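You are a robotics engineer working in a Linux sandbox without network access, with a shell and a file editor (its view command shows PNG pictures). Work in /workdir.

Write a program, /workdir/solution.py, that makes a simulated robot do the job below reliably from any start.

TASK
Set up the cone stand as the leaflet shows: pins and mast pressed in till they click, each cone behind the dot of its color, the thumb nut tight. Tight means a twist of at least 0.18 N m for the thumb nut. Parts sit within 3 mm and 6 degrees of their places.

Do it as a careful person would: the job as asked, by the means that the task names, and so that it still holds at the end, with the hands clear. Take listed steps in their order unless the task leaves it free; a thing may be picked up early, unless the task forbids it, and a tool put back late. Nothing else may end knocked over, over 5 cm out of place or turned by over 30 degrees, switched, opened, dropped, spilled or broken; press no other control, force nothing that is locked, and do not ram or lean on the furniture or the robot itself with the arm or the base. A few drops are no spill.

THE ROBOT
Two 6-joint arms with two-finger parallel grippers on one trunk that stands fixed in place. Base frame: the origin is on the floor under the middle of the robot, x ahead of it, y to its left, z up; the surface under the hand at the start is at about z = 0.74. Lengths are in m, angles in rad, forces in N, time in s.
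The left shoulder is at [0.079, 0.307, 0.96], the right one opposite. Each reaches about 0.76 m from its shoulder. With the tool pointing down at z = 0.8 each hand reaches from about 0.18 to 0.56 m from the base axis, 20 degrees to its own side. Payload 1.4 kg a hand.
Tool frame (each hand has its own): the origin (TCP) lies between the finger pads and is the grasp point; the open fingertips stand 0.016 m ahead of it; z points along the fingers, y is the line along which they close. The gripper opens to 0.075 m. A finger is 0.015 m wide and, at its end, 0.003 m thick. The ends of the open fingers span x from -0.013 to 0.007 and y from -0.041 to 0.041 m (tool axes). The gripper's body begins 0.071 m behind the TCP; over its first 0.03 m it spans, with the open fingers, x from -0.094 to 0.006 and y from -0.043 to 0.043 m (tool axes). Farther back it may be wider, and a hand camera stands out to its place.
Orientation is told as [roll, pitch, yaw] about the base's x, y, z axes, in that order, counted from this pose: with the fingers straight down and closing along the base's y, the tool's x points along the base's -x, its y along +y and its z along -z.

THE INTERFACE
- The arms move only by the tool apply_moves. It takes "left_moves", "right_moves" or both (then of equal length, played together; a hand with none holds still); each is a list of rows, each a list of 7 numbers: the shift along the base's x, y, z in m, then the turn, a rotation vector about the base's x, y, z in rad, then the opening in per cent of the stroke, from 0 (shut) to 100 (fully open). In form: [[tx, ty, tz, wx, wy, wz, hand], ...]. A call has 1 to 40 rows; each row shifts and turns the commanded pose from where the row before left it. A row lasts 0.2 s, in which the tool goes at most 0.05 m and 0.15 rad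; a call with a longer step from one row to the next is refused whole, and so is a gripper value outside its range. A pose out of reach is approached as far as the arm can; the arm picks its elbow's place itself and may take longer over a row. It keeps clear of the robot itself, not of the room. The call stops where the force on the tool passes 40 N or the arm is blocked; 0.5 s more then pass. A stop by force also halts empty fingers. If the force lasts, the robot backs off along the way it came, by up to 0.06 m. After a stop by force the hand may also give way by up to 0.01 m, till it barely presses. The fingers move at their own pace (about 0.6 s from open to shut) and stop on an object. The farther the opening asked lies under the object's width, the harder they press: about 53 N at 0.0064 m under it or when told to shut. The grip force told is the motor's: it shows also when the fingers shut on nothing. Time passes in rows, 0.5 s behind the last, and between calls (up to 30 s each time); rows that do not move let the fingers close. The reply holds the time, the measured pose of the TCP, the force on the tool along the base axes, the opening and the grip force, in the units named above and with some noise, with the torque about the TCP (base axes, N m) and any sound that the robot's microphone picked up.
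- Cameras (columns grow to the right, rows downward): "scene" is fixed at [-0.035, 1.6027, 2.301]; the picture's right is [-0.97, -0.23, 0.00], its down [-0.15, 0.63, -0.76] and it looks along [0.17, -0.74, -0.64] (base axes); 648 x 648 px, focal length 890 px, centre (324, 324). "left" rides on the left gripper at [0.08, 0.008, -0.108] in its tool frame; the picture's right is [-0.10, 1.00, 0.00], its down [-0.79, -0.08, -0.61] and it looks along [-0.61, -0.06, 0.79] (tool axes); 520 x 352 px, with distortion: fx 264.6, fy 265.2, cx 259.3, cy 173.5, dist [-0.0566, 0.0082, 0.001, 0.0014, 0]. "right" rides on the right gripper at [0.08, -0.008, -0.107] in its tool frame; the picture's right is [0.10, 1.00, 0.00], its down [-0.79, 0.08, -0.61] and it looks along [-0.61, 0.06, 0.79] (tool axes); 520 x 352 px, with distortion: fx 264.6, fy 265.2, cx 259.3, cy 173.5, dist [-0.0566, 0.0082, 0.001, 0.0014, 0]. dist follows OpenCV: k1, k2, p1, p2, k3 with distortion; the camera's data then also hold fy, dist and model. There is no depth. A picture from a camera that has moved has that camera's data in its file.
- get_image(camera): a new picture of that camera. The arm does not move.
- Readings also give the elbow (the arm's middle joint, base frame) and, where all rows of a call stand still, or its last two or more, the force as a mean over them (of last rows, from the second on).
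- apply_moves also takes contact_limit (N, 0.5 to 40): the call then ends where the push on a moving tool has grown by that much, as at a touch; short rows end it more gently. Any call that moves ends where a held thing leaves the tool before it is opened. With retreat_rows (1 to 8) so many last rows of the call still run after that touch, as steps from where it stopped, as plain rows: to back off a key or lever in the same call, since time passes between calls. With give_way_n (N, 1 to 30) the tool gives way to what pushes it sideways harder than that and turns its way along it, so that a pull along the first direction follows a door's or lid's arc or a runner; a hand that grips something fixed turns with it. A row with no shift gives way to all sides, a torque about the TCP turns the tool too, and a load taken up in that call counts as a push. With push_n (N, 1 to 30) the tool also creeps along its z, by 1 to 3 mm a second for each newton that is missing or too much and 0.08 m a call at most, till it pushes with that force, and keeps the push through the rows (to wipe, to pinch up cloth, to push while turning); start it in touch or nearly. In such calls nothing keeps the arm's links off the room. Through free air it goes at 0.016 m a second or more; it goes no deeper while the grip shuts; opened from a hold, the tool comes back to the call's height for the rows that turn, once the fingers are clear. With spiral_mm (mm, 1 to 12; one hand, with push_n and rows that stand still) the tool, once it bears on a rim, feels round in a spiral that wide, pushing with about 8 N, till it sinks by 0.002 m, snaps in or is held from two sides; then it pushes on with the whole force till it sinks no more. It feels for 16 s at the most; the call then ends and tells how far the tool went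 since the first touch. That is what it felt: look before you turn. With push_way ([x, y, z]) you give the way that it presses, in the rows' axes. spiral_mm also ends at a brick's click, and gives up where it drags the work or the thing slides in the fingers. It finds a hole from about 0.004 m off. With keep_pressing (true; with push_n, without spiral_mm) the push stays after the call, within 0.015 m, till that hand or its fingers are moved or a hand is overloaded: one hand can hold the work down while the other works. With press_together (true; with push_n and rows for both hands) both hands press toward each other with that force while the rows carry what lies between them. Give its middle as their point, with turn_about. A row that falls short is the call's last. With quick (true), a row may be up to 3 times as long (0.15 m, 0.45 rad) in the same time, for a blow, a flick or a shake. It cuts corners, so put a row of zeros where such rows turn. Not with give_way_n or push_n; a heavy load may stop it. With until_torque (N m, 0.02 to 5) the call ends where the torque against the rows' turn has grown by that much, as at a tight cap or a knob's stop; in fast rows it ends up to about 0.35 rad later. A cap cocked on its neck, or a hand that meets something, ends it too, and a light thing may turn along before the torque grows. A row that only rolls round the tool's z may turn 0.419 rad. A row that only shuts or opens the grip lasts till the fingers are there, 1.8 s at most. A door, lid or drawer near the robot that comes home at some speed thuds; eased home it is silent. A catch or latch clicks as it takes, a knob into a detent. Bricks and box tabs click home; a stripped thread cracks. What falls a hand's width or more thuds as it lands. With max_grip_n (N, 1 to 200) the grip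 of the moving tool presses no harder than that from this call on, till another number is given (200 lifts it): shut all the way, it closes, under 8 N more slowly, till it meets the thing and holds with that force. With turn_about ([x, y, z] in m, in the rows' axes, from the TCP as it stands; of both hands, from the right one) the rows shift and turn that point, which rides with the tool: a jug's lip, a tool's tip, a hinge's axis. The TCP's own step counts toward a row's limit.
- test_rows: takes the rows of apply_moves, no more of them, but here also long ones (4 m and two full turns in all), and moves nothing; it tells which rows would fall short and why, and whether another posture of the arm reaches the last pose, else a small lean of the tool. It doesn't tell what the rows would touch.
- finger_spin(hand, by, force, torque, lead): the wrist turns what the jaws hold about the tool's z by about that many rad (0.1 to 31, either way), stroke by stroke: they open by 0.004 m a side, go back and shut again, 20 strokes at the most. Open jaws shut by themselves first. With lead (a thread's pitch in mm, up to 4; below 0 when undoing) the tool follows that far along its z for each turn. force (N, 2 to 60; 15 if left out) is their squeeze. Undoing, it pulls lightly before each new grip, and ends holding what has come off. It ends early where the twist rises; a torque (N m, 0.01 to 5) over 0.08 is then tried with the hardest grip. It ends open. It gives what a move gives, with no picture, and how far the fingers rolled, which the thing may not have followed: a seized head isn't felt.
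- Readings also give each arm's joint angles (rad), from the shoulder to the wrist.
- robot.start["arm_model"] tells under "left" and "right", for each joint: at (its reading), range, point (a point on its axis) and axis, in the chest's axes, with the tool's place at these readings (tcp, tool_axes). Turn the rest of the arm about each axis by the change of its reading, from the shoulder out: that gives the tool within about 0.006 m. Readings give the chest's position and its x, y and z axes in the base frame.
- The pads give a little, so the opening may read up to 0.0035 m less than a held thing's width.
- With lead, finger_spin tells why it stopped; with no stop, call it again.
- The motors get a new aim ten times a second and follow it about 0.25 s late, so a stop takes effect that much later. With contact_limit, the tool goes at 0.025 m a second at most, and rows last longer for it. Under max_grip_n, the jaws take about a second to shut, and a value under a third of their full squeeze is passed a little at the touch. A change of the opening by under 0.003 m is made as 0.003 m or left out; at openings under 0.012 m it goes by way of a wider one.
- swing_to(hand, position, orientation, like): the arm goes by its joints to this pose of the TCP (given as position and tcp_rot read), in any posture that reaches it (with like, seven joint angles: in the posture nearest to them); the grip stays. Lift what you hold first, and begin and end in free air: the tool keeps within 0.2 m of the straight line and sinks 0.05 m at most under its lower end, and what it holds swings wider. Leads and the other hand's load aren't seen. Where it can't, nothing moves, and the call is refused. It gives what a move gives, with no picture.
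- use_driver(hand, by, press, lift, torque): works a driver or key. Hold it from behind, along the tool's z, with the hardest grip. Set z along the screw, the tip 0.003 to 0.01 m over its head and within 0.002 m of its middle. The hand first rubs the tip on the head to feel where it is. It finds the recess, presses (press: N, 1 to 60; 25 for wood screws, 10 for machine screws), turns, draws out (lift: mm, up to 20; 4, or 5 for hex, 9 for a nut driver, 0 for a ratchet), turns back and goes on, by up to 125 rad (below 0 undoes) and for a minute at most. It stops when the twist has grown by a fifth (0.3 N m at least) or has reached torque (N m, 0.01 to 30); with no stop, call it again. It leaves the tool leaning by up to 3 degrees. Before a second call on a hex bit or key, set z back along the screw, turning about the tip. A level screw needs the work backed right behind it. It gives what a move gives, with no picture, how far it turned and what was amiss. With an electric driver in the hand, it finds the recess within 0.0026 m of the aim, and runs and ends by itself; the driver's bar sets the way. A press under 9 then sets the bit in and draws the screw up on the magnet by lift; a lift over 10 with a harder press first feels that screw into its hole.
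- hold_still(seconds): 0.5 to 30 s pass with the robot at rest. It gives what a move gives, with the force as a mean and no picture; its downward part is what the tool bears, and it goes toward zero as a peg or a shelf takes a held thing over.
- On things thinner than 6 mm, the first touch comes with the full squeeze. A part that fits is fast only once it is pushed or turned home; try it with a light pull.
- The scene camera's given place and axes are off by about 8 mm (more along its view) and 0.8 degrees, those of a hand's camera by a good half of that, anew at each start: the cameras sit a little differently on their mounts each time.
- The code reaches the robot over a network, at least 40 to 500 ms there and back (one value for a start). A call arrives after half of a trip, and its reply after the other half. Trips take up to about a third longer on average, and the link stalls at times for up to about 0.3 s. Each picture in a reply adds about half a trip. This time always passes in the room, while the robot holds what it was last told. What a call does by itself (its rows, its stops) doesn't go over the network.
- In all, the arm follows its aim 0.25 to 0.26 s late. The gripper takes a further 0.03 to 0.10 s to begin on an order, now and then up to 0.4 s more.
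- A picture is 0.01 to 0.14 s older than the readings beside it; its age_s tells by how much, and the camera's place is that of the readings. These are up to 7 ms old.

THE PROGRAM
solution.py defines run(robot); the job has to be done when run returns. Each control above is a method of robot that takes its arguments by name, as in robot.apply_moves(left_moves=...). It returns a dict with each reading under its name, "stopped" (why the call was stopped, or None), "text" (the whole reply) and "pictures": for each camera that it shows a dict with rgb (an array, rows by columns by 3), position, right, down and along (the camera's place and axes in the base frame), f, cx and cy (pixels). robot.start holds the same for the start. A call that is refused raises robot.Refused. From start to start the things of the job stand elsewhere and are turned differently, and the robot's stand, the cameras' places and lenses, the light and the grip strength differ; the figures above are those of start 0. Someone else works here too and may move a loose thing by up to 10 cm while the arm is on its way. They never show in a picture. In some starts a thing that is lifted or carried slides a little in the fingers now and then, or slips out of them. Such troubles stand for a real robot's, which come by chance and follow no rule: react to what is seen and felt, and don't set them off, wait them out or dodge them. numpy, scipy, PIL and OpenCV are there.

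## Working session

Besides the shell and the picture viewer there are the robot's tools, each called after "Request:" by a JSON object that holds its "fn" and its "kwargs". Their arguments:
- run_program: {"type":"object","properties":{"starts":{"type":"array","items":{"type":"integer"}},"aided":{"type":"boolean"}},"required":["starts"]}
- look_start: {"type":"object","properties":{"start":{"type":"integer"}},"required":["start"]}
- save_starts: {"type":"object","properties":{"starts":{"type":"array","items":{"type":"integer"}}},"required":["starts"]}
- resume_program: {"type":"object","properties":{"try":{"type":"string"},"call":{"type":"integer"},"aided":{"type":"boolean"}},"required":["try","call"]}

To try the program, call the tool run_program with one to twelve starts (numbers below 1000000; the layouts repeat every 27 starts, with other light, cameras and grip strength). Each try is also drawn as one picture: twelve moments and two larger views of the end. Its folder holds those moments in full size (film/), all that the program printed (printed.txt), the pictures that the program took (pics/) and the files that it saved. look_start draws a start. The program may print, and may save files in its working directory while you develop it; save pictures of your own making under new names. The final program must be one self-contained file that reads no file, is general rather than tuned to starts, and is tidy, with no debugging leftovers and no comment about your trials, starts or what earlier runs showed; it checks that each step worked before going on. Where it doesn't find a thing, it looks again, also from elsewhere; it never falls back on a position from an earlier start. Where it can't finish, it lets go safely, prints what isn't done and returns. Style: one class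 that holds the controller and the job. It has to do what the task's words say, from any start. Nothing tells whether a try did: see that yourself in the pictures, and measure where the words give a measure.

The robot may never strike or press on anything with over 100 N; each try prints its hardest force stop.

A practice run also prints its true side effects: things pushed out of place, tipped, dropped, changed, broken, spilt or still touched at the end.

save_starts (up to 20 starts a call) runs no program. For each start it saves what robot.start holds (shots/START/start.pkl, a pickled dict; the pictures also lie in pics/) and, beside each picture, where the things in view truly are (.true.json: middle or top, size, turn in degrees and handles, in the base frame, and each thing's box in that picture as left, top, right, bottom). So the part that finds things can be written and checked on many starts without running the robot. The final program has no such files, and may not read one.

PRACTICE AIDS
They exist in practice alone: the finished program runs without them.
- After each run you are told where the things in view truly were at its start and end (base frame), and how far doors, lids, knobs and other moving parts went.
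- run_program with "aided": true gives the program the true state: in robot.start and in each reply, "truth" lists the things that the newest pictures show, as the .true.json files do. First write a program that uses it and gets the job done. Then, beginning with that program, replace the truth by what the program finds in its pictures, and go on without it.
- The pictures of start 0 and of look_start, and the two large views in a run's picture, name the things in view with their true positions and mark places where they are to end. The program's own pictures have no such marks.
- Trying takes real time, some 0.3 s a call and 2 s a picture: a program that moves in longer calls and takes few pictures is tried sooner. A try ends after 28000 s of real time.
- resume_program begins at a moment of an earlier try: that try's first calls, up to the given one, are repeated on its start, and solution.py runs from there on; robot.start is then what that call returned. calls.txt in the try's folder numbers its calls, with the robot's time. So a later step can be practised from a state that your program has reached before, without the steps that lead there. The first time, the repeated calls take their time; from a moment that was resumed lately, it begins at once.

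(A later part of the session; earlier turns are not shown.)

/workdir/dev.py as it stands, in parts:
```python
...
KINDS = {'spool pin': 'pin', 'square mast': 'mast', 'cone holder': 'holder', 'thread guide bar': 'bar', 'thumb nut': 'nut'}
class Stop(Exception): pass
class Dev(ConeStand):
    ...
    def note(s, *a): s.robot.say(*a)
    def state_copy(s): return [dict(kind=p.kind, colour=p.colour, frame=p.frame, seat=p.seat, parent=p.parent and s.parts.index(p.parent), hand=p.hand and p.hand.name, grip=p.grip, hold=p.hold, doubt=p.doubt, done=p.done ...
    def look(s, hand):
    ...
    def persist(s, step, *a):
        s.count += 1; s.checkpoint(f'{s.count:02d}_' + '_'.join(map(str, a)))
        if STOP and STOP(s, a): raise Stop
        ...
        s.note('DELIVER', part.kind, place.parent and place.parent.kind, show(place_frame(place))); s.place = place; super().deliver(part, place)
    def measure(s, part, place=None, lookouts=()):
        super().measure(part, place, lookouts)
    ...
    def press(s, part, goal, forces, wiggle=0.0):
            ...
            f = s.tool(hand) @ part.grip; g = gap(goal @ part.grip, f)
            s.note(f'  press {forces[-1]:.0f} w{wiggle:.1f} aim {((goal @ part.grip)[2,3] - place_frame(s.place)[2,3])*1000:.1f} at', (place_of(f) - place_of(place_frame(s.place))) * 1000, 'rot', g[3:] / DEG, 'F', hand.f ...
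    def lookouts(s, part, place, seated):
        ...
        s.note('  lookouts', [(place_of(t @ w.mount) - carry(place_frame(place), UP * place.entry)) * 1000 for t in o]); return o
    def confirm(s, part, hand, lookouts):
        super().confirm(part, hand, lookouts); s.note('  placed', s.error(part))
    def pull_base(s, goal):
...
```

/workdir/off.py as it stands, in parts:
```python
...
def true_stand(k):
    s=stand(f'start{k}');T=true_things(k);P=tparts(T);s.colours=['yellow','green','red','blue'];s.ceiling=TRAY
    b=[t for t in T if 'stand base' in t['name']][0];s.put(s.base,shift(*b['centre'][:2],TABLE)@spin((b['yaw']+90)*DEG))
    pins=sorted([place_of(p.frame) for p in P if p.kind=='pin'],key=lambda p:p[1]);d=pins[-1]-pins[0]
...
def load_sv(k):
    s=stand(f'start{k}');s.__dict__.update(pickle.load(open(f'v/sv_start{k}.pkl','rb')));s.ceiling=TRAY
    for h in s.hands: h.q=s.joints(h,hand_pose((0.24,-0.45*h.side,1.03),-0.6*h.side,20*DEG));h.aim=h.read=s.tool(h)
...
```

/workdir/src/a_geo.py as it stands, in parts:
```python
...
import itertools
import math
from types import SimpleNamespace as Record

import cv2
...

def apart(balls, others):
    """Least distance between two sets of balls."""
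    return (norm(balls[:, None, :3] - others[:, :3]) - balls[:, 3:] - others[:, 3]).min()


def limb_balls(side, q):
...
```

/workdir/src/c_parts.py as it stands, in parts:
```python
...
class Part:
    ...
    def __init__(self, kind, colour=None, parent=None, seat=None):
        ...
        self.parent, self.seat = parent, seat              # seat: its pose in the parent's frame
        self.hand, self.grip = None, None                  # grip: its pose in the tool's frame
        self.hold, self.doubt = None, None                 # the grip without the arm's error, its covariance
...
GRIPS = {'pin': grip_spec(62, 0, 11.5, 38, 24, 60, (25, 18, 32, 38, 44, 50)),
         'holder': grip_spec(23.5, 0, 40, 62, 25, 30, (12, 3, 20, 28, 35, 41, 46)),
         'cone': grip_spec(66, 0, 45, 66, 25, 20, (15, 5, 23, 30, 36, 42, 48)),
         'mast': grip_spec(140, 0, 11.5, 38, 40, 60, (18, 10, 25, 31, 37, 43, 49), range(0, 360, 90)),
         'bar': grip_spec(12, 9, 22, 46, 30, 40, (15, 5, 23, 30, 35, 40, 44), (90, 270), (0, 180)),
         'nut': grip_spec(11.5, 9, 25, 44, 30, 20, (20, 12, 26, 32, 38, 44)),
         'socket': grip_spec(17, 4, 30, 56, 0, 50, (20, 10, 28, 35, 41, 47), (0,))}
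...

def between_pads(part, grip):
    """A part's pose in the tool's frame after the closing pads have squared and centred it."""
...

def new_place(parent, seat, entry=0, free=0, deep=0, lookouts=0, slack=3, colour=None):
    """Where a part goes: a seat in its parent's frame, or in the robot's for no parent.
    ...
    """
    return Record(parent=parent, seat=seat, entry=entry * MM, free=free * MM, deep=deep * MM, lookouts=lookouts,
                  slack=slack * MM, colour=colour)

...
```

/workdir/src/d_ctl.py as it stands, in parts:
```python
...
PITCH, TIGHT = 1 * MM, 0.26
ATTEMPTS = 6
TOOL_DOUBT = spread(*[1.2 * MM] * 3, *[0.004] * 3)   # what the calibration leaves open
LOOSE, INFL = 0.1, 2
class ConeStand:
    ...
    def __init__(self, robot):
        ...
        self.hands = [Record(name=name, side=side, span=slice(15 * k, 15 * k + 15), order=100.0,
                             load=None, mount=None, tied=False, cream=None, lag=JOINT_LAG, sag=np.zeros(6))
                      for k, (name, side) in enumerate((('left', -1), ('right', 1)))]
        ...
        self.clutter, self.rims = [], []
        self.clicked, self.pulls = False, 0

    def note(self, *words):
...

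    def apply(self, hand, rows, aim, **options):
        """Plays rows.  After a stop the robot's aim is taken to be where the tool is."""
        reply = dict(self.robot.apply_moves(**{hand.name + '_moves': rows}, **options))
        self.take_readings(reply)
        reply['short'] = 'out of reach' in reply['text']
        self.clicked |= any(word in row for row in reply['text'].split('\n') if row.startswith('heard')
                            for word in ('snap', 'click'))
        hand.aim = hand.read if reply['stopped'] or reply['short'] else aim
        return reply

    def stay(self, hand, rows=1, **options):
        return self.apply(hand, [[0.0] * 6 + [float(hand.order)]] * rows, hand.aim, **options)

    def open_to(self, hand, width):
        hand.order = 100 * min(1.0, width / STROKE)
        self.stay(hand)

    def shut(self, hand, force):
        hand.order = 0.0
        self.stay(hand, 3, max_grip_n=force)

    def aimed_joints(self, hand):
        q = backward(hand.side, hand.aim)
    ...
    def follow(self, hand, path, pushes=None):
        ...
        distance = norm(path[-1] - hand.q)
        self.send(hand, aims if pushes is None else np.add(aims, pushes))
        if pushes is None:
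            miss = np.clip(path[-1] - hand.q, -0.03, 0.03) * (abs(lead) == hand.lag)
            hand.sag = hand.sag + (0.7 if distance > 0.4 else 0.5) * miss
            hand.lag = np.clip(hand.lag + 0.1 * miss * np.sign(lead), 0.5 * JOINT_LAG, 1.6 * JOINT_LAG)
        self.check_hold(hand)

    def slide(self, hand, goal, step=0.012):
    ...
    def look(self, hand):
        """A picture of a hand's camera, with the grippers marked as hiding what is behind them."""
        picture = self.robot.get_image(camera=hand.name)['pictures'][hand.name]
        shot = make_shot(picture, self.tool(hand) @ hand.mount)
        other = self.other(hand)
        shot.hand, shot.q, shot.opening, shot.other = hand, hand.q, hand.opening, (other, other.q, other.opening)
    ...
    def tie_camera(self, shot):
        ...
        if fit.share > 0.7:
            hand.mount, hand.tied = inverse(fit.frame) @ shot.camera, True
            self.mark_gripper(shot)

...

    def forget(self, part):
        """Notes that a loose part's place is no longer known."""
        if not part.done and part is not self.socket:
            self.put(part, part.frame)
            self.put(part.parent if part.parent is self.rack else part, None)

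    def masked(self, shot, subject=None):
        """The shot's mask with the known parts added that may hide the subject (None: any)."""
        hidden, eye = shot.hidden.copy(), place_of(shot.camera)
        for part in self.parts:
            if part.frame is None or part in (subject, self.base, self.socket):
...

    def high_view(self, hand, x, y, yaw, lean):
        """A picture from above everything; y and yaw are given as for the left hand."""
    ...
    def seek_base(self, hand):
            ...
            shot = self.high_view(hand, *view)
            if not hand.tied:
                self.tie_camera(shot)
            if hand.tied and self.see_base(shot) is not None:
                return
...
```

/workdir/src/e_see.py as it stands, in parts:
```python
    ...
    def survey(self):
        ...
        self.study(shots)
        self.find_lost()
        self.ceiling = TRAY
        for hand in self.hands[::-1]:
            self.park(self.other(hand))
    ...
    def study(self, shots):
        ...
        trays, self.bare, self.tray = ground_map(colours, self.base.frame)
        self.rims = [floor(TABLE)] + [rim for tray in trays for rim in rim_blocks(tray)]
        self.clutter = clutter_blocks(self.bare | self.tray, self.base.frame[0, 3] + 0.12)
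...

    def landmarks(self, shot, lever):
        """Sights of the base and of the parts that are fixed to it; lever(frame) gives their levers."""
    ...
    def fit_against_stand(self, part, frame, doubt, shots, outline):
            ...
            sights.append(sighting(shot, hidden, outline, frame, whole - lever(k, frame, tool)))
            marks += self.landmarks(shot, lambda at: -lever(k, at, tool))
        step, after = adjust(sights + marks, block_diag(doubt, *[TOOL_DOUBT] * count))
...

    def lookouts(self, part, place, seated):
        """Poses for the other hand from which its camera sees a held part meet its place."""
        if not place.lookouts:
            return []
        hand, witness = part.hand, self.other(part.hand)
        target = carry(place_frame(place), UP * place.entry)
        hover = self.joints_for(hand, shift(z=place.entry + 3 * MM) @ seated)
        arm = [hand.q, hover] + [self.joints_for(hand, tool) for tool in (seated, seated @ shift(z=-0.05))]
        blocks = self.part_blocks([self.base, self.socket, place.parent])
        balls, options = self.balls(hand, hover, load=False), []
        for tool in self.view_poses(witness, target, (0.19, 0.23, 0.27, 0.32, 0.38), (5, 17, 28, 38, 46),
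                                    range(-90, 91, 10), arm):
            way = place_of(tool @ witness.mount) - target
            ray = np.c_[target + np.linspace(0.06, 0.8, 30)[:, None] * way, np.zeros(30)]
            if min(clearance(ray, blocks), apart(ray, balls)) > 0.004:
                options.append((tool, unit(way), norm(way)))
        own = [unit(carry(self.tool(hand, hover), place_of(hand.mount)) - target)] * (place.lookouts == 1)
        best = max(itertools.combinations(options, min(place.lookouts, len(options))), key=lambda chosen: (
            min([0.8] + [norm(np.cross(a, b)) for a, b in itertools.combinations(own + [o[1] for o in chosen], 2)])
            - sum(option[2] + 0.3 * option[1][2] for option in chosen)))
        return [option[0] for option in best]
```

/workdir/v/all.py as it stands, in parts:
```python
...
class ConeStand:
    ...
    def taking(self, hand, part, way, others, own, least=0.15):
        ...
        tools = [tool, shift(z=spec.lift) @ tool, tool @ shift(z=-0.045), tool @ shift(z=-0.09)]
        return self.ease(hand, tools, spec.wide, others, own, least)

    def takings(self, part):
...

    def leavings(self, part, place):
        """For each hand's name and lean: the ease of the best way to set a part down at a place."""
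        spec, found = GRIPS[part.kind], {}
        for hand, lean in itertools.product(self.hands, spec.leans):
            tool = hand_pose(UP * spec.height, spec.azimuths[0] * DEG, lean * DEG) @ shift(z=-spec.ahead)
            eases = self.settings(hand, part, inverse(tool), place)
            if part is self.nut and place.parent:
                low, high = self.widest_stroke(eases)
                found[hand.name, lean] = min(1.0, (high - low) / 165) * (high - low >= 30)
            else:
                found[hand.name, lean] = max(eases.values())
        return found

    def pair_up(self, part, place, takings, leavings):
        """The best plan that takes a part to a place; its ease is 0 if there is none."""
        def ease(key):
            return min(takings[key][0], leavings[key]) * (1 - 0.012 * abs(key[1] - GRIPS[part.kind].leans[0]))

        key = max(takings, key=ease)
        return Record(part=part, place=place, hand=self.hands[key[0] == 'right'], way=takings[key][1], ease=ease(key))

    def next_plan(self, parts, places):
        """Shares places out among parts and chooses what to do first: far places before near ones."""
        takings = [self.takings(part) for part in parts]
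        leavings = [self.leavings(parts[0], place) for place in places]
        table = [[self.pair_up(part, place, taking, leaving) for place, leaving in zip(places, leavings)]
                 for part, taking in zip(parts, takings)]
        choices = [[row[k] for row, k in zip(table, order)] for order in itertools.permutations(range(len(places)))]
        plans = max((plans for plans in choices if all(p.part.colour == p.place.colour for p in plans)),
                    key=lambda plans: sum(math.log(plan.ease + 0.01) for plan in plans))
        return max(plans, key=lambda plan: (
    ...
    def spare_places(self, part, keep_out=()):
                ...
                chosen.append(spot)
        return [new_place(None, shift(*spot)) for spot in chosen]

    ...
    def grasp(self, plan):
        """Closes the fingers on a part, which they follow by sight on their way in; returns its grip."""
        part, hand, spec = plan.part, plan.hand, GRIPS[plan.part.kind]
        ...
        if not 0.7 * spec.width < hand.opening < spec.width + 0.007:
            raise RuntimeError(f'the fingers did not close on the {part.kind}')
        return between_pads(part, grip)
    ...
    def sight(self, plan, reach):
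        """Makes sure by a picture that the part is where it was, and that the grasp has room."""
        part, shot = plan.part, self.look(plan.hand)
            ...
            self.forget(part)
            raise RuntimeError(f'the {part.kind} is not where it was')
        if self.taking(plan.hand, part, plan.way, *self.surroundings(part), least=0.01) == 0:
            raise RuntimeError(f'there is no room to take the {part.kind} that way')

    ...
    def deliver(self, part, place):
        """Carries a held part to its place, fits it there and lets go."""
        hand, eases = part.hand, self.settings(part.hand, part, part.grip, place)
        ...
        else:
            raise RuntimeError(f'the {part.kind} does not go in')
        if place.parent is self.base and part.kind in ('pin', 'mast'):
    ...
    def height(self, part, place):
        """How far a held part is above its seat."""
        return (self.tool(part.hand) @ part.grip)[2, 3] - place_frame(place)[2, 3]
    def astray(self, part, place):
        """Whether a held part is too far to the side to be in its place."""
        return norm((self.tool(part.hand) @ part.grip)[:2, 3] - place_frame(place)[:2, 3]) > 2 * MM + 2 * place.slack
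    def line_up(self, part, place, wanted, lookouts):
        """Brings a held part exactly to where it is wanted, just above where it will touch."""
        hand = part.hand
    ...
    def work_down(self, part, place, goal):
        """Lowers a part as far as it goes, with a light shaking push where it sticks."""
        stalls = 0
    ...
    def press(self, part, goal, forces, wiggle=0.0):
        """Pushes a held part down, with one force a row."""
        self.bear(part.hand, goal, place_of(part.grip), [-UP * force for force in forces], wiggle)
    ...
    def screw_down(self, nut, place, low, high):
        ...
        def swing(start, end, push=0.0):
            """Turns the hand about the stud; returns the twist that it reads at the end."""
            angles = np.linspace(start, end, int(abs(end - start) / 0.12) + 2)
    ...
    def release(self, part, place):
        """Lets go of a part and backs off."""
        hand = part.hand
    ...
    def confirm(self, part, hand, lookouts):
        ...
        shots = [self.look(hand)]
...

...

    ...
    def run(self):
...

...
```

```bash
cd /workdir; cp -r src old/src_pre025; cat > e3.py <<'EOF'
from ed import *
sub(A,"import math\n","import math\nimport re\n")
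sub(A,".min()\n\n\n\ndef apart",".min()\n\n\ndef apart")
# ---- controller
sub(D,"ATTEMPTS = 6\n","PULSE = np.array([0.35, 0.7, 1, 1, 1, 0.5, 0])       # shares of a push, one a row\nATTEMPTS = 6\n")
sub(D,"load=None, mount=None, tied=False, cream=None,","load=None, mount=None, sample=None, cream=None,")
sub(D,"""        self.clicked, self.pulls = False, 0
""","""        self.places = []
        self.clicked, self.stops, self.pulls = False, 0, 0
""")
method(D,'send','''
    def send(self, hand, path):
        """Commands a row for each set of joint angles, or more where the step would be too long.

        Returns why the arm was stopped, or None.
        """
        aims = [hand.aim]
        for q in path:
            step = gap(aims[-1], forward(hand.side, np.clip(q, JOINT_LOW + 0.003, JOINT_HIGH - 0.003))[0])
            count = int(max(norm(step[:3]) / 0.049, norm(step[3:]) / 0.148)) + 1
            aims += [aims[-1] @ nudge(step * (k + 1) / count) for k in range(count)]
        rows = [[*(place_of(b) - place_of(a)).tolist(), *turn_of(b @ inverse(a)).tolist(), float(hand.order)]
                for a, b in zip(aims, aims[1:])]
        for first in range(0, len(rows), 40):
            stop = self.apply(hand, rows[first:first + 40], aims[min(first + 40, len(rows))])
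            if stop:
                return stop
        return None
''')
method(D,'apply','''
    def apply(self, hand, rows, aim, **options):
        """Plays rows, and returns why they were stopped or None.  A stop resets both arms' aims."""
        reply = self.robot.apply_moves(**{hand.name + '_moves': rows}, **options)
        self.take_readings(reply)
        self.listen(reply)
        stops = max([self.stops, *map(int, re.findall(r'stops so far: (\\d+)', reply['text']))])
        short = 'out of reach' in reply['text']
        hand.aim = hand.read if short else aim
        if reply['stopped'] or stops > self.stops:
            for each in self.hands:
                each.aim = each.read
        self.stops = stops
        return reply['stopped'] or ('out of reach' if short else None)

    def listen(self, reply):
        """Keeps track of whether a part has clicked in, and not popped out again."""
        for row in reply['text'].split('\\n'):
            for sound in re.findall('snap|click|pop', row) if row.startswith('heard') else ():
                self.clicked = sound != 'pop'
''')
sub(D,"        return self.apply(hand, [[0.0] * 6","        self.apply(hand, [[0.0] * 6")
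sub(D,"""        self.send(hand, aims if pushes is None else np.add(aims, pushes))
        if pushes is None:
""","""        stop = self.send(hand, aims if pushes is None else np.add(aims, pushes))
        self.check_hold(hand)
        if pushes is None:
            if stop:
                raise RuntimeError(f'the {hand.name} arm was stopped ({stop})')
""")
sub(D,"""1.6 * JOINT_LAG)
        self.check_hold(hand)
""","""1.6 * JOINT_LAG)
""")
sub(D,"""        picture = self.robot.get_image(camera=hand.name)['pictures'][hand.name]
        shot = make_shot(picture, self.tool(hand) @ hand.mount)
""","""        reply = self.robot.get_image(camera=hand.name)
        self.listen(reply)
        shot = make_shot(reply['pictures'][hand.name], self.tool(hand) @ hand.mount)
""")
sub(D,"""            hand.mount, hand.tied = inverse(fit.frame) @ shot.camera, True
""","""            hand.mount, hand.sample = inverse(fit.frame) @ shot.camera, shot
""")
sub(D,"""            if not hand.tied:
                self.tie_camera(shot)
            if hand.tied and self""","""            if hand.sample is None:
                self.tie_camera(shot)
            if hand.sample and self""")
method(D,'forget','''
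    def forget(self, part):
        """Notes that a part, or the rack that holds it, is not where it was."""
        if part.parent is self.rack:
            part = self.rack
        self.put(part, part.frame)
        self.put(part, None)
        part.parent = part.place = None
        part.done = False
''')
sub(D,"    def high_view(self","""    def share_shown(self, hand, tool, points):
        \"\"\"The share of some points that a hand's camera would show past its open fingers.\"\"\"
        moved = carry(hand.sample.camera @ inverse(tool @ hand.mount), points)
        return in_view(hand.sample, project(hand.sample, moved)).mean()

    def high_view(self""")
# ---- parts
sub(C,"        self.hand, self.grip = None, None ","        self.place, self.refits = None, 0                  # the place that it has gone into\n        self.hand, self.grip = None, None ")
sub(C,"grip_spec(23.5, 0, 40, 62, 25, 30,","grip_spec(27, 0, 39, 54, 25, 30,")
sub(C,"grip_spec(12, 9, 22, 46, 30, 40,","grip_spec(12, 9, 22, 36, 30, 40,")
sub(C,"grip_spec(11.5, 9, 25, 44, 30, 20,","grip_spec(11.5, 9, 25, 42, 30, 28,")
sub(C,"def new_place(parent,","def new_place(kind, parent,")
sub(C,"""    return Record(parent=parent, seat=seat, entry=entry * MM, free=free * MM, deep=deep * MM, lookouts=lookouts,
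                  slack=slack * MM, colour=colour)""","""    return Record(kind=kind, parent=parent, seat=seat, entry=entry * MM, free=free * MM, deep=deep * MM,
                  lookouts=lookouts, slack=slack * MM, colour=colour)""")
sub(F,"new_place(None, shift(*spot))","new_place(part.kind, None, shift(*spot))")
# ---- seeing
method(E_,'landmarks','''
    def landmarks(self, shot, subject, lever):
        """Sights of the base and of the other parts fixed to it; lever(frame) gives their levers."""
        sights = [sighting(shot, self.masked(shot), base_outline, self.base.frame, lever(self.base.frame))]
        done = [part for part in self.parts if part.done]
        for part in done:
            covered = any(other.kind == 'cone' and norm(other.frame[:2, 3] - part.frame[:2, 3]) < 0.01 for other in done)
            if part.kind in ('pin', 'mast', 'bar') and part is not subject and not covered:
                sights.append(sighting(shot, self.masked(shot, part), outline_of(part), part.frame, lever(part.frame)))
        return [sight for sight in sights if sight_of(shot, sight.hidden, sight.outline, sight.frame) > 1]
''')
sub(E_,"self.landmarks(shot, lambda","self.landmarks(shot, part, lambda")
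method(E_,'lookouts','''
    def lookouts(self, part, place, seated):
        """Poses for the other hand from which its camera sees a held part, its place and the base."""
        if not place.lookouts:
            return []
        hand, witness = part.hand, self.other(part.hand)
        meeting = carry(place_frame(place), UP * place.entry)
        target = meeting - UP * min(0.08, 0.45 * max(0.0, meeting[2] - TABLE - 0.09))
        hover = self.joints_for(hand, shift(z=place.entry + 3 * MM) @ seated)
        arm = [hand.q, hover] + [self.joints_for(hand, tool) for tool in (seated, seated @ shift(z=-0.05))]
        blocks = self.part_blocks([self.base, self.socket, place.parent, self.mast])
        balls, options = self.balls(hand, hover, load=part is self.bar), []
        wanted = carry(self.base.frame, BASE_EDGES[:, :3]), carry(self.tool(hand, hover) @ part.grip, HULLS[part.kind])
        self.open_to(witness, STROKE)
        for tool in self.view_poses(witness, target, (0.19, 0.23, 0.27, 0.32, 0.38), (5, 17, 28, 38, 46),
                                    range(-90, 91, 10), arm):
            eye = place_of(tool @ witness.mount)
            ray = np.c_[np.linspace(target, eye, 36)[2:29], np.zeros(27)]
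            if min(clearance(ray, blocks), apart(ray, balls)) > 0.004:
                way, shown = unit(eye - meeting), sum(self.share_shown(witness, tool, points) for points in wanted)
                options.append(Record(tool=tool, way=way, cost=norm(eye - meeting) + 0.3 * way[2] - 0.2 * shown))
        own = [unit(carry(self.tool(hand, hover), place_of(hand.mount)) - meeting)] * (place.lookouts == 1)
        best = max(itertools.combinations(options, min(place.lookouts, len(options))), key=lambda chosen: (
            min([0.8] + [norm(np.cross(a, b)) for a, b in itertools.combinations(own + [o.way for o in chosen], 2)])
            - sum(option.cost for option in chosen)))
        return [option.tool for option in best]
''')
sub(E_,"""        self.find_lost()
        self.ceiling = TRAY
""","""        self.find_lost()
        self.places, self.ceiling = self.all_places(), TRAY
""")
# ---- planning
method(F,'leavings','''
    def leavings(self, part, place):
        """For each hand's name and lean: the ease of the best way to set a part down at a place."""
        return {(hand.name, lean): max(self.settings(hand, part, plain_grip(part, lean), place).values())
                for hand, lean in itertools.product(self.hands, GRIPS[part.kind].leans)}

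    def softness(self, hand, tool, point):
        """How far the command has to lead for each newton that a point is pressed down with."""
        q = self.joints_for(hand, tool)
        pressing = q + lead_for(hand.side, q, point, -UP)
        return norm(place_of(forward(hand.side, pressing)[0]) - place_of(forward(hand.side, q)[0]))

    def firm_plan(self, part):
        """The grasp of a part in its place that presses it best, or turns it farthest at a stroke."""
        plans = []
        for (name, lean), (ease, way) in self.takings(part).items():
            hand = self.hands[name == 'right']
            if ease > 0 and part is self.nut:
                low, high = self.widest_stroke(self.settings(hand, part, plain_grip(part, lean), part.place))
                middle = Record(azimuth=(low + high) / 2 * DEG, lean=lean * DEG, follow=1, roll=0)
                way = middle if self.taking(hand, part, middle, *self.surroundings(part)) else way
                ease = min(ease, 0.5) * min(high - low, 165) / 165 * (1 - 0.005 * lean)
            elif ease > 0:
                ease = min(ease, 0.5) * MM / self.softness(hand, self.grasp_pose(part, way), place_of(part.frame))
            plans.append(Record(part=part, hand=hand, way=way, ease=ease))
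        best = max(plans, key=lambda plan: plan.ease)
        if best.ease == 0:
            raise RuntimeError(f'there is no way to fasten the {part.kind}')
        return best
''')
sub(C,"def between_pads(",'''def plain_grip(part, lean):
    """An upright part's pose in the frame of a tool that holds it with a lean (degrees)."""
    spec = GRIPS[part.kind]
    return inverse(hand_pose(UP * spec.height, spec.azimuths[0] * DEG, lean * DEG) @ shift(z=-spec.ahead))


def between_pads(''')
sub(F,"""        return self.ease(hand, tools, spec.wide, others, own, least)
""","""        ease = self.ease(hand, tools, spec.wide, others, own, least)
        if ease > 0 and tool[2, 3] < RIM + 0.04:
            tips = np.vstack([balls_at(tool, hand_balls(width)[:FINGER_BALLS]) for width in (spec.wide, spec.width)])
            ease *= np.clip(0.6 + clearance(tips, self.rims) / 0.01, 0.25, 1)
        return ease
""")
sub(E_,"self.rims = [floor(TABLE)] + [rim","self.rims = [floor(TABLE - 0.01)] + [rim")
EOF
python3 e3.py && cat > src/g_job.py <<'EOF'

    # ---- taking a part

    def grasp(self, plan):
        """Closes the fingers on a part, which they follow by sight on their way in; returns its grip."""
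        part, hand, spec = plan.part, plan.hand, GRIPS[plan.part.kind]
        self.park(self.other(hand))
        self.open_to(hand, spec.wide)
        self.travel(hand, self.grasp_pose(part, plan.way) @ shift(z=-0.09))
        for back in (0.04, 0.0):
            self.sight(plan, 0.012)
            self.slide(hand, self.grasp_pose(part, plan.way) @ shift(z=-back))
        self.sight(plan, 0.005)
        for _ in range(2):
            goal = self.grasp_pose(part, plan.way)
            if norm(place_of(goal) - place_of(self.tool(hand))) > 2 * MM:
                self.follow(hand, [self.joints_for(hand, goal)] * 2)
        grip = inverse(self.tool(hand)) @ part.frame
        self.shut(hand, spec.force)
        if not 0.7 * spec.width < hand.opening < spec.width + 0.007:
            raise RuntimeError(f'the fingers did not close on the {part.kind}')
        return between_pads(part, grip)

    def hold(self, plan):
        part, hand = plan.part, plan.hand
        part.grip = part.hold = self.grasp(plan)
        part.hand, hand.load, part.parent, part.doubt = hand, part, None, None

    def take(self, plan):
        self.hold(plan)
        self.clicked = False
        self.slide(plan.hand, shift(z=GRIPS[plan.part.kind].lift) @ self.tool(plan.hand), 0.007)
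        self.measure(plan.part)

    def sight(self, plan, reach):
        """Makes sure by a picture that the part is where it was, and that the grasp has room."""
        part, shot = plan.part, self.look(plan.hand)
        loose = part.parent in (None, self.rack)
        base = self.see_base(shot) if part.parent is self.base else None
        self.check_surroundings(shot)
        if base is not None:
            part.frame = base @ part.seat
        elif not self.relocate(part, shot, reach) and (loose or part is self.socket and reach > 0.01):
            if loose:
                self.forget(part)
            raise RuntimeError(f'the {part.kind} is not where it was')
        if self.taking(plan.hand, part, plan.way, *self.surroundings(part), least=0.01) == 0:
            raise RuntimeError(f'there is no room to take the {part.kind} that way')

    # ---- setting a part down

    def deliver(self, part, place):
        """Carries a held part to its place, fits it there and lets go."""
        hand, eases = part.hand, self.settings(part.hand, part, part.grip, place)
        low, high = self.widest_stroke(eases) if part is self.nut else (0, 0)
        angle = ((low + high) / 2 if high > low else max(eases, key=eases.get)) * DEG
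        hovers = [self.seated(part, place, angle, place.entry + rise) for rise in (0.035, 0.022, HOVER)]
        self.park(self.other(hand))
        self.travel(hand, next((tool for tool in hovers if joint_room(self.joints(hand, tool)) > 0.04), hovers[-1]))
        self.insert(part, place, angle)
        self.finish(part, place, firm=False)

    def refit(self, part):
        """Takes a firm hold of a part that is in its place but not yet home, and brings it home."""
        place = part.place
        if part.refits >= 4:
            raise RuntimeError(f'the {part.kind} does not go home')
        self.hold(self.firm_plan(part))
        part.refits += 1
        if not place.free:
            self.insert(part, place, min(np.multiply(GRIPS[part.kind].turns, DEG),
                                         key=lambda angle: abs(wrap(angle - self.angle(part, place)))))
        self.finish(part, place, firm=True)

    @staticmethod
    def seated(part, place, angle, height=0.0, peck=(0, 0, 0)):
        """The tool's pose with a held part turned by an angle, at a height above its seat."""
        return shift(*peck[:2], height) @ place_frame(place) @ spin(angle + peck[2]) @ inverse(part.grip)

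    def height(self, part, place):
        """How far a held part is above its seat."""
        return (self.tool(part.hand) @ part.grip)[2, 3] - place_frame(place)[2, 3]

    def angle(self, part, place):
        """How far a held part is turned against its seat."""
        return heading(inverse(place_frame(place)) @ self.tool(part.hand) @ part.grip)

    def astray(self, part, place):
        """Whether a held part is too far to the side to be in its place."""
        return norm((self.tool(part.hand) @ part.grip)[:2, 3] - place_frame(place)[:2, 3]) > 2 * MM + 2 * place.slack

    def insert(self, part, place, angle):
        """Lines a held part up with its place and lowers it, again and again till it is in."""
        part.place, lookouts = None, self.lookouts(part, place, self.seated(part, place, angle))
        self.measure(part, place, lookouts)
        for attempt, peck in enumerate(PECKS):
            if attempt % 3 == 0 or self.height(part, place) > place.entry - 4 * MM or self.astray(part, place):
                self.line_up(part, place, lambda: self.seated(part, place, angle, place.entry + 3 * MM, peck), lookouts)
            self.work_down(part, place, self.seated(part, place, angle, 0.0, peck))
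            if place.parent is None:
                return
            self.measure(part, place, lookouts)
            if self.clicked or self.height(part, place) < place.deep and not self.astray(part, place):
                part.place = place
                return
        raise RuntimeError(f'the {part.kind} does not go in')

    def line_up(self, part, place, wanted, lookouts):
        """Brings a held part exactly to where it is wanted, just above where it will touch."""
        hand = part.hand

        def off():
            miss = gap(wanted() @ part.grip, self.tool(hand) @ part.grip)
            return max(norm(miss[:2]) / place.slack, abs(miss[2]) / (3 * MM), norm(miss[3:]) / (1.5 * DEG))

        for attempt in range(4):
            if norm(gap(wanted(), self.tool(hand))[:2]) > 0.03 and self.height(part, place) > place.entry:
                self.travel(hand, shift(z=HOVER) @ wanted())
            for again in range(4):
                self.stroke(hand, wanted())
                self.note('    stroke', gap(wanted() @ part.grip, self.tool(hand) @ part.grip) * ((1000,) * 3 + (57,) * 3), 'sag', hand.sag * 1000, 'lag', hand.lag * 1000)
                if off() < 1 + again / 4:
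                    break
            self.measure(part, place, lookouts)
            if off() < 1.8 + attempt / 3:
                return

    def work_down(self, part, place, goal):
        """Lowers a part as far as it goes, with a light shaking push where it sticks."""
        stalls = 0
        for _ in range(16):
            before = self.height(part, place)
            aim = max(before - (0.008 if before > place.entry - 0.005 else 0.025), place.free - 3 * MM)
            self.press(part, shift(z=aim) @ goal, [1.5 * stalls] * (6 if stalls else 3), 0.8 * stalls)
            now = self.height(part, place)
            stalls = 0 if now < (before + aim) / 2 - MM else stalls + 1
            if now < place.free + 0.5 * MM or stalls > (1 if now > place.entry - 3 * MM else 3) or (
                    stalls and self.astray(part, place)):
                return

    def press(self, part, goal, forces, wiggle=0.0):
        """Pushes a held part down, with one force a row."""
        self.bear(part.hand, goal, place_of(part.grip), [-UP * force for force in forces], wiggle)

    def finish(self, part, place, firm):
        """Fastens a part that is in, lets go and checks it.  Only a firm hold is strained to its limit."""
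        hand = part.hand
        if place.free:
            part.done = (self.screw_down if part is self.nut else self.press_home)(part, place, firm)
        else:
            part.done = place.parent is not None
        self.release(part, place)
        self.confirm(part, hand)

    def press_home(self, part, place, firm):
        """Presses harder and harder, and tells whether the part has clicked home."""
        goal = self.seated(part, place, self.angle(part, place))
        most = 50 if firm else 0.14 / self.softness(part.hand, goal, place_of(place_frame(place)))
        for peak in (14, 20, 25, 30, 35, 40, 45):
            if peak < most and not self.clicked:
                self.press(part, goal, peak * PULSE)
        if firm and not self.clicked:
            self.measure(part, place, self.lookouts(part, place, goal))
            return self.height(part, place) < 1.5 * MM
        return self.clicked

    def screw_down(self, nut, place, firm):
        """Turns the nut clockwise, stroke by stroke, and tells whether it has got tight."""
        hand, force = nut.hand, GRIPS['nut'].force
        low, high = np.multiply(self.widest_stroke(self.settings(hand, nut, nut.grip, place)), DEG)
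        if high - low < (10 if firm else 85) * DEG:
            return False
        middle, marks = (low + high) / 2, np.linspace(high, low, int((high - low) / (46 * DEG)) + 2)
        at, height = middle + wrap(self.angle(nut, place) - middle), np.clip(self.height(nut, place), 0, place.free)

        def swing(end, push=None):
            """Turns the hand about the stud; returns the twist that it reads at the end."""
            nonlocal at
            tools = [self.seated(nut, place, angle, height) for angle in np.linspace(at, end, int(abs(end - at) / 0.12) + 2)]
            path, stud = [self.joints_for(hand, tool) for tool in tools[1:] + tools[-1:] * 2], place_of(place_frame(place))
            self.follow(hand, path, None if push is None else [lead_for(hand.side, q, stud, -UP * push) for q in path])
            lag = turn_of(self.tool(hand) @ inverse(tools[-1]))[2]
            self.note(f'    swing {at/DEG:.0f}->{end/DEG:.0f} h {height*1000:.1f} Tz {hand.torque[2]:.2f} lag {lag:.3f} open {hand.opening*1000:.1f}', (place_of(self.tool(hand)) - place_of(tools[-1])) * 1000)
            at = end
            return (hand.torque[2] + lag * JOINT_STIFFNESS[5]) / 2

        def go_back():
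            self.open_to(hand, GRIPS['nut'].width + 0.013)
            for _ in range(3):
                swing(high)
                if norm(gap(self.seated(nut, place, high, height), self.tool(hand))[:3]) < 2 * MM:
                    break

        self.park(self.other(hand))
        go_back()
        idle = {mark: swing(mark, 0.0) for mark in marks[1:]}
        for stroke in range(int(11 * 2 * math.pi / (high - low))):
            go_back()
            self.shut(hand, force)
            for mark in marks[1:] if height < 2.2 * MM or stroke == 0 else marks[-1:]:
                height = max(0.0, height - PITCH * (at - mark) / (2 * math.pi))
                twist = swing(mark, 3.0 if height > place.free - PITCH else 0.0) - idle[mark]
                if twist > TIGHT and height < 3 * MM:
                    return True
                if twist > TIGHT / 2:
                    force = min(60, 1.25 * force)
                    self.shut(hand, force)
        return False

    def release(self, part, place):
        """Lets go of a part and backs off."""
        hand = part.hand
        rest = np.clip(self.height(part, place), 0, place.free) * (not part.done)
        self.open_to(hand, max(hand.opening, GRIPS[part.kind].width) + 0.014)
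        part.hand = hand.load = None
        part.parent, part.seat = place.parent, place.seat @ shift(z=rest)
        self.put(part, place_frame(place) @ shift(z=rest))
        self.slide(hand, self.tool(hand) @ shift(z=-0.05))

    def confirm(self, part, hand):
        """Checks by sight that a part has stayed where it was put."""
        shots = [self.look(hand)]
        if part.place is None:
            if not self.relocate(part, shots[0], 0.008):
                self.forget(part)
            return
        shots.append(self.look(self.other(hand)))
        for shot in shots:
            self.see_base(shot)
        for shot in shots:
            self.mark_gripper(shot)
        fit = self.fit_against_stand(part, part.frame, spread(MM, MM, 3 * MM, 0.02, 0.02, 0.04), shots, outline_of(part))
        self.note('confirm', part.kind, np.round(fit.shares, 2).tolist(), fit.step * ((1000,) * 3 + (57,) * 3))
        if max(fit.shares) < 0.35 and not self.relocate(part, shots[0], 0.008):
            self.forget(part)
            raise RuntimeError(f'the {part.kind} has not stayed in its place')
        if not part.place.free and fit.step[2] > 3.5 * MM and part.refits < 2:
            part.done = False

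    # ---- bringing the base within reach

    def base_goal(self):
        """Where the base can be pulled to, between the trays and on the table; None if it may stay."""
        start = self.base.frame
        rim = frame_lines(0 * UP, *BASE_HALF, (16, 8))[:, :3]
        trays = cv2.dilate(np.uint8(self.tray), np.ones((7, 7), np.uint8))
        for pull in np.arange(start[0, 3] - NEAR_ENOUGH + 0.035, 0.034, -0.005):
            for side in (0.0, 0.007, -0.007, 0.014, -0.014, 0.021, -0.021):
                goal = shift(-pull, side) @ start
                swept = np.vstack([carry(shift(-pull * share, side * share) @ start, rim) for share in (0.4, 0.7, 1)])
                front = carry(goal, line((-0.06, -0.13, 0), (-0.06, 0.13, 0), 20)[:, :3])
                if not on_map(trays, swept).any() and on_map(self.bare, front).mean() > 0.8:
                    return goal
        return None

    def bring_base_near(self):
        """Pulls the base toward the robot if the arms could not reach over its mast."""
        while self.pulls < 4 and (goal := self.base_goal()) is not None:
            swept = [block(frame, *BASE_HALF, 0.0, TABLE, TABLE + 0.1)
                     for frame in (goal, shift(*(place_of(goal) + place_of(self.base.frame)) / 2) @ spin(heading(goal)))]
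            loose = [part for part in self.parts if part.kind in ('holder', 'cone', 'bar', 'nut') and not part.place
                     and clearance(balls_at(part.frame, BALLS[part.kind]), swept) < 0.008]
            if loose:
                plan = self.spare_plan(loose[0], [], swept)
                self.take(plan)
                self.deliver(plan.part, plan.place)
                self.find_lost()
            else:
                self.pull_base(goal)

    def pull_base(self, goal):
        handles = [self.socket] * (not self.mast.place) + [part for part in self.parts if part.done and part.kind in ('pin', 'mast')]
        move, plans = goal @ inverse(self.base.frame), []
        for handle in handles:
            for (name, _), (ease, way) in self.takings(handle).items():
                hand = self.hands[name == 'right']
                if ease > 0 and joint_room(self.joints(hand, move @ self.grasp_pose(handle, way))) > 0.05:
                    plans.append(Record(part=handle, hand=hand, way=way, ease=ease - 3 * abs(handle.seat[1, 3])))
        if not plans:
            self.pulls += 4
            return
        plan = max(plans, key=lambda plan: plan.ease)
        hand, before = plan.hand, self.base.frame
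        self.grasp(plan)
        self.pulls += 1
        if norm(gap(before, self.base.frame)[:2]) < 0.01:
            start = self.tool(hand)
            self.drag(hand, move @ start)
            self.state[30:32] += (place_of(self.tool(hand)) - place_of(start))[:2]
            self.put(self.base, shift(*self.state[30:32], TABLE) @ spin(self.state[32]))
        self.open_to(hand, GRIPS[plan.part.kind].wide)
        self.slide(hand, self.tool(hand) @ shift(z=-0.06))
        self.seek_base(hand)

    def drag(self, hand, goal):
        """Takes the tool to a pose level with it, by tugs as hard as what it holds needs."""
        force, way = 10.0, unit((place_of(goal) - place_of(self.tool(hand))) * (1, 1, 0))
        for _ in range(16):
            rest = (place_of(goal) - place_of(self.tool(hand))) @ way
            if rest < 0.008 or force > 30:
                return
            step = min(rest, 0.024)
            self.bear(hand, pose((step - rest) * way) @ goal, 0 * UP, np.outer(PULSE, force * way))
            moved = rest - (place_of(goal) - place_of(self.tool(hand))) @ way
            self.note(f'    drag {force:.0f} rest {rest*1000:.1f} moved {moved*1000:.1f}', gap(goal, self.tool(hand)) * ((1000,) * 3 + (57,) * 3), hand.force)
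            force += max(0.0, 4 * (0.8 - moved / step))

    # ---- the job

    def all_places(self):
        places = [new_place('mast', self.base, pose(SOCKET - UP * 0.024), 24, 5, 15, 2, 0.6),
                  new_place('bar', self.mast, shift(z=0.162), 28, 0, 2.8, 2, 0.6),
                  new_place('nut', self.bar, shift(z=0.016), 12, 6.5, 9.2, 1, 0.6)]
        for hole, colour in zip(HOLES, self.colours):
            places += [new_place('pin', self.base, pose(hole - UP * 0.012), 12, 4, 8, 1, 0.6),
                       new_place('holder', self.base, pose(hole), 70, 0, 3, 1, 1.0),
                       new_place('cone', self.base, pose(hole + UP * 0.0035), 66, 0, 3, 1, 1.5, colour)]
        return places

    def free_places(self, kind):
        return [place for place in self.places
                if place.kind == kind and all(part.place is not place for part in self.parts)]

    def unfitted(self):
        """The parts that are not yet home, in the leaflet's order."""
        return [part for kind in ORDER for part in self.parts if part.kind == kind and not part.done]

    def fit_next(self):
        """Fits one more part, or moves one to where it can be taken better."""
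        self.find_lost()
        kind = self.unfitted()[0].kind
        parts, places = [part for part in self.unfitted() if part.kind == kind], self.free_places(kind)
        held = next((hand.load for hand in self.hands if hand.load), None)
        if held is None:
            self.bring_base_near()
            for part in parts:
                if part.place:
                    self.refit(part)
                    return
            plan = self.next_plan(parts, places)
            if plan.ease < 0.2:
                plan = self.spare_plan(plan.part, [place for place in places if place.colour == plan.part.colour])
            self.take(plan)
            held, places = plan.part, [plan.place]
        options = [(max(self.settings(held.hand, held, held.grip, place).values()), place) for place in places
                   if held.kind == kind and (place.parent is None or place.colour == held.colour)]
        ease, place = max(options, key=lambda option: option[0], default=(0, None))
        self.deliver(held, place if ease > 0 else self.spare_place(held))

    def check_hold(self, hand):
        """Raises if the hand's load has left the fingers."""
        part = hand.load
        if part is not None and hand.order == 0 and hand.opening < 0.6 * GRIPS[part.kind].width:
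            if part.place:
                self.release(part, part.place)
            else:
                part.frame, part.hand, hand.load = self.tool(hand) @ part.grip, None, None
                self.forget(part)
            raise RuntimeError(f'the {part.kind} has left the fingers')

    def recover(self):
        """Frees both hands from whatever they touch, and looks for the base."""
        for hand in sorted(self.hands, key=lambda hand: hand.load is not None):
            self.stay(hand, 2)
            self.check_hold(hand)
            if hand.load and hand.load.place:
                self.release(hand.load, hand.load.place)
            tool, room_at = self.tool(hand), self.gauge(hand)
            if hand.load is not None:
                ways = [shift(z=rise) @ tool for rise in (0.08, 0.05, 0.03)]
            else:
                self.open_to(hand, max(hand.opening + 0.012, 0.02))
                ways = [tool @ shift(z=-back) for back in (0.06, 0.03)]
            ways = [way for way in ways if joint_room(q := self.joints(hand, way)) > 0.02 and room_at(q) > room_at(hand.q)]
            if ways and room_at(hand.q) < 0.02:
                self.slide(hand, ways[0], 0.007)
            if hand.load is None:
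                self.park(hand)
        self.seek_base(min(self.hands, key=lambda hand: hand.load is not None))

    def persist(self, step):
        """Does a step; if it fails, recovers and does it again."""
        for attempt in range(ATTEMPTS):
            try:
                if attempt:
                    self.recover()
                return step()
            except Exception as trouble:
                print(f'Trouble: {trouble}.')
        raise RuntimeError('a step keeps failing')

    def let_go(self):
        """Sets down what is held and takes both hands clear."""
        for hand in self.hands:
            if hand.load is not None:
                self.deliver(hand.load, self.spare_place(hand.load))
        for hand in self.hands:
            self.park(hand)

    def run(self):
        try:
            self.survey()
            for _ in range(40):
                if self.unfitted():
                    self.persist(self.fit_next)
        except RuntimeError as trouble:
            print(f'Giving up: {trouble}.')
        try:
            self.persist(self.let_go)
        except RuntimeError:
            print('The hands could not be cleared.')
        missing = [part.kind for part in self.unfitted()]
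        print('Not fitted: ' + ', '.join(missing) if missing else 'The cone stand is set up.')


def run(robot):
    ConeStand(robot).run()
EOF
python3 - <<'EOF'
from ed import *
p='dev.py'
sub(p,"class Stop(Exception)","class Stop(BaseException)")
sub(p,"s.count += 1; s.checkpoint(f'{s.count:02d}_' + '_'.join(map(str, a)))","s.count += 1; s.checkpoint(f'{s.count:02d}_' + (s.unfitted()[0].kind if s.unfitted() else 'end'))")
sub(p,"""    def confirm(s, part, hand, lookouts):
        super().confirm(part, hand, lookouts); s.note('  placed', s.error(part))""","""    def confirm(s, part, hand):
        super().confirm(part, hand); s.note('  placed', part.done, s.error(part))
    def refit(s, part):
        s.note('REFIT', part.kind); s.place = part.place; super().refit(part)
    def softness(s, *a):
        v = super().softness(*a)
        if sys._getframe(1).f_code.co_name == 'press_home': s.note(f'  softness {v*1000:.1f}')
        return v""")
sub(p,"{forces[-1]:.0f} w","{max(forces):.0f} w")
sub(p,"hold=p.hold, doubt=p.doubt, done=p.done)","hold=p.hold, doubt=p.doubt, done=p.done, place=next((k for k, q in enumerate(s.places) if q is p.place), None))")
p='off.py'
sub(p,"s.colours=['yellow','green','red','blue'];s.ceiling=TRAY\n","s.colours=['yellow','green','red','blue'];s.ceiling=TRAY;s.places=s.all_places();s.rims=[floor(.7)]\n")
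sub(p,"pickle.load(open(f'v/sv_start{k}.pkl','rb')));s.ceiling=TRAY","pickle.load(open(f'v/sv_start{k}.pkl','rb')));s.ceiling=TRAY;s.places=s.all_places();s.rims=s.rims or [floor(.7)]\n    for p in s.parts: p.place=None;p.refits=0")
EOF
./mk.sh dev.py && echo ok; ls v | head -50; ls runs | tr '\n' ' '
```

```text
ok
a.jpg
a.png
all.py
b.jpg
b.png
cal8.pkl
mosaics.pkl
o1.txt
o2.txt
sv_start0.pkl
sv_start1.pkl
sv_start10.pkl
sv_start13.pkl
sv_start2.pkl
sv_start21.pkl
sv_start23.pkl
sv_start26.pkl
sv_start3.pkl
sv_start5.pkl
sv_start6.pkl
sv_start9.pkl
003_start4 004_start11 004_start6 005_start4 006_start4 007_start4 008_start4 009_start4 010_start4 011_start4 012_start4 013_start4 014_start4 015_start4 016_start4 017_start0 017_start1 018_start10 018_start13 018_start15 018_start19 018_start2 018_start21 018_start23 018_start26 018_start3 018_start5 018_start6 018_start9 019_start1 019_start2 020_start2 021_start2 021_start5 021_start9 022_start2 023_start1 023_start10 023_start13 023_start2 024_start0 024_start1 024_start10 024_start12 024_start13 024_start14 024_start16 024_start2 024_start7 024_start8 
```

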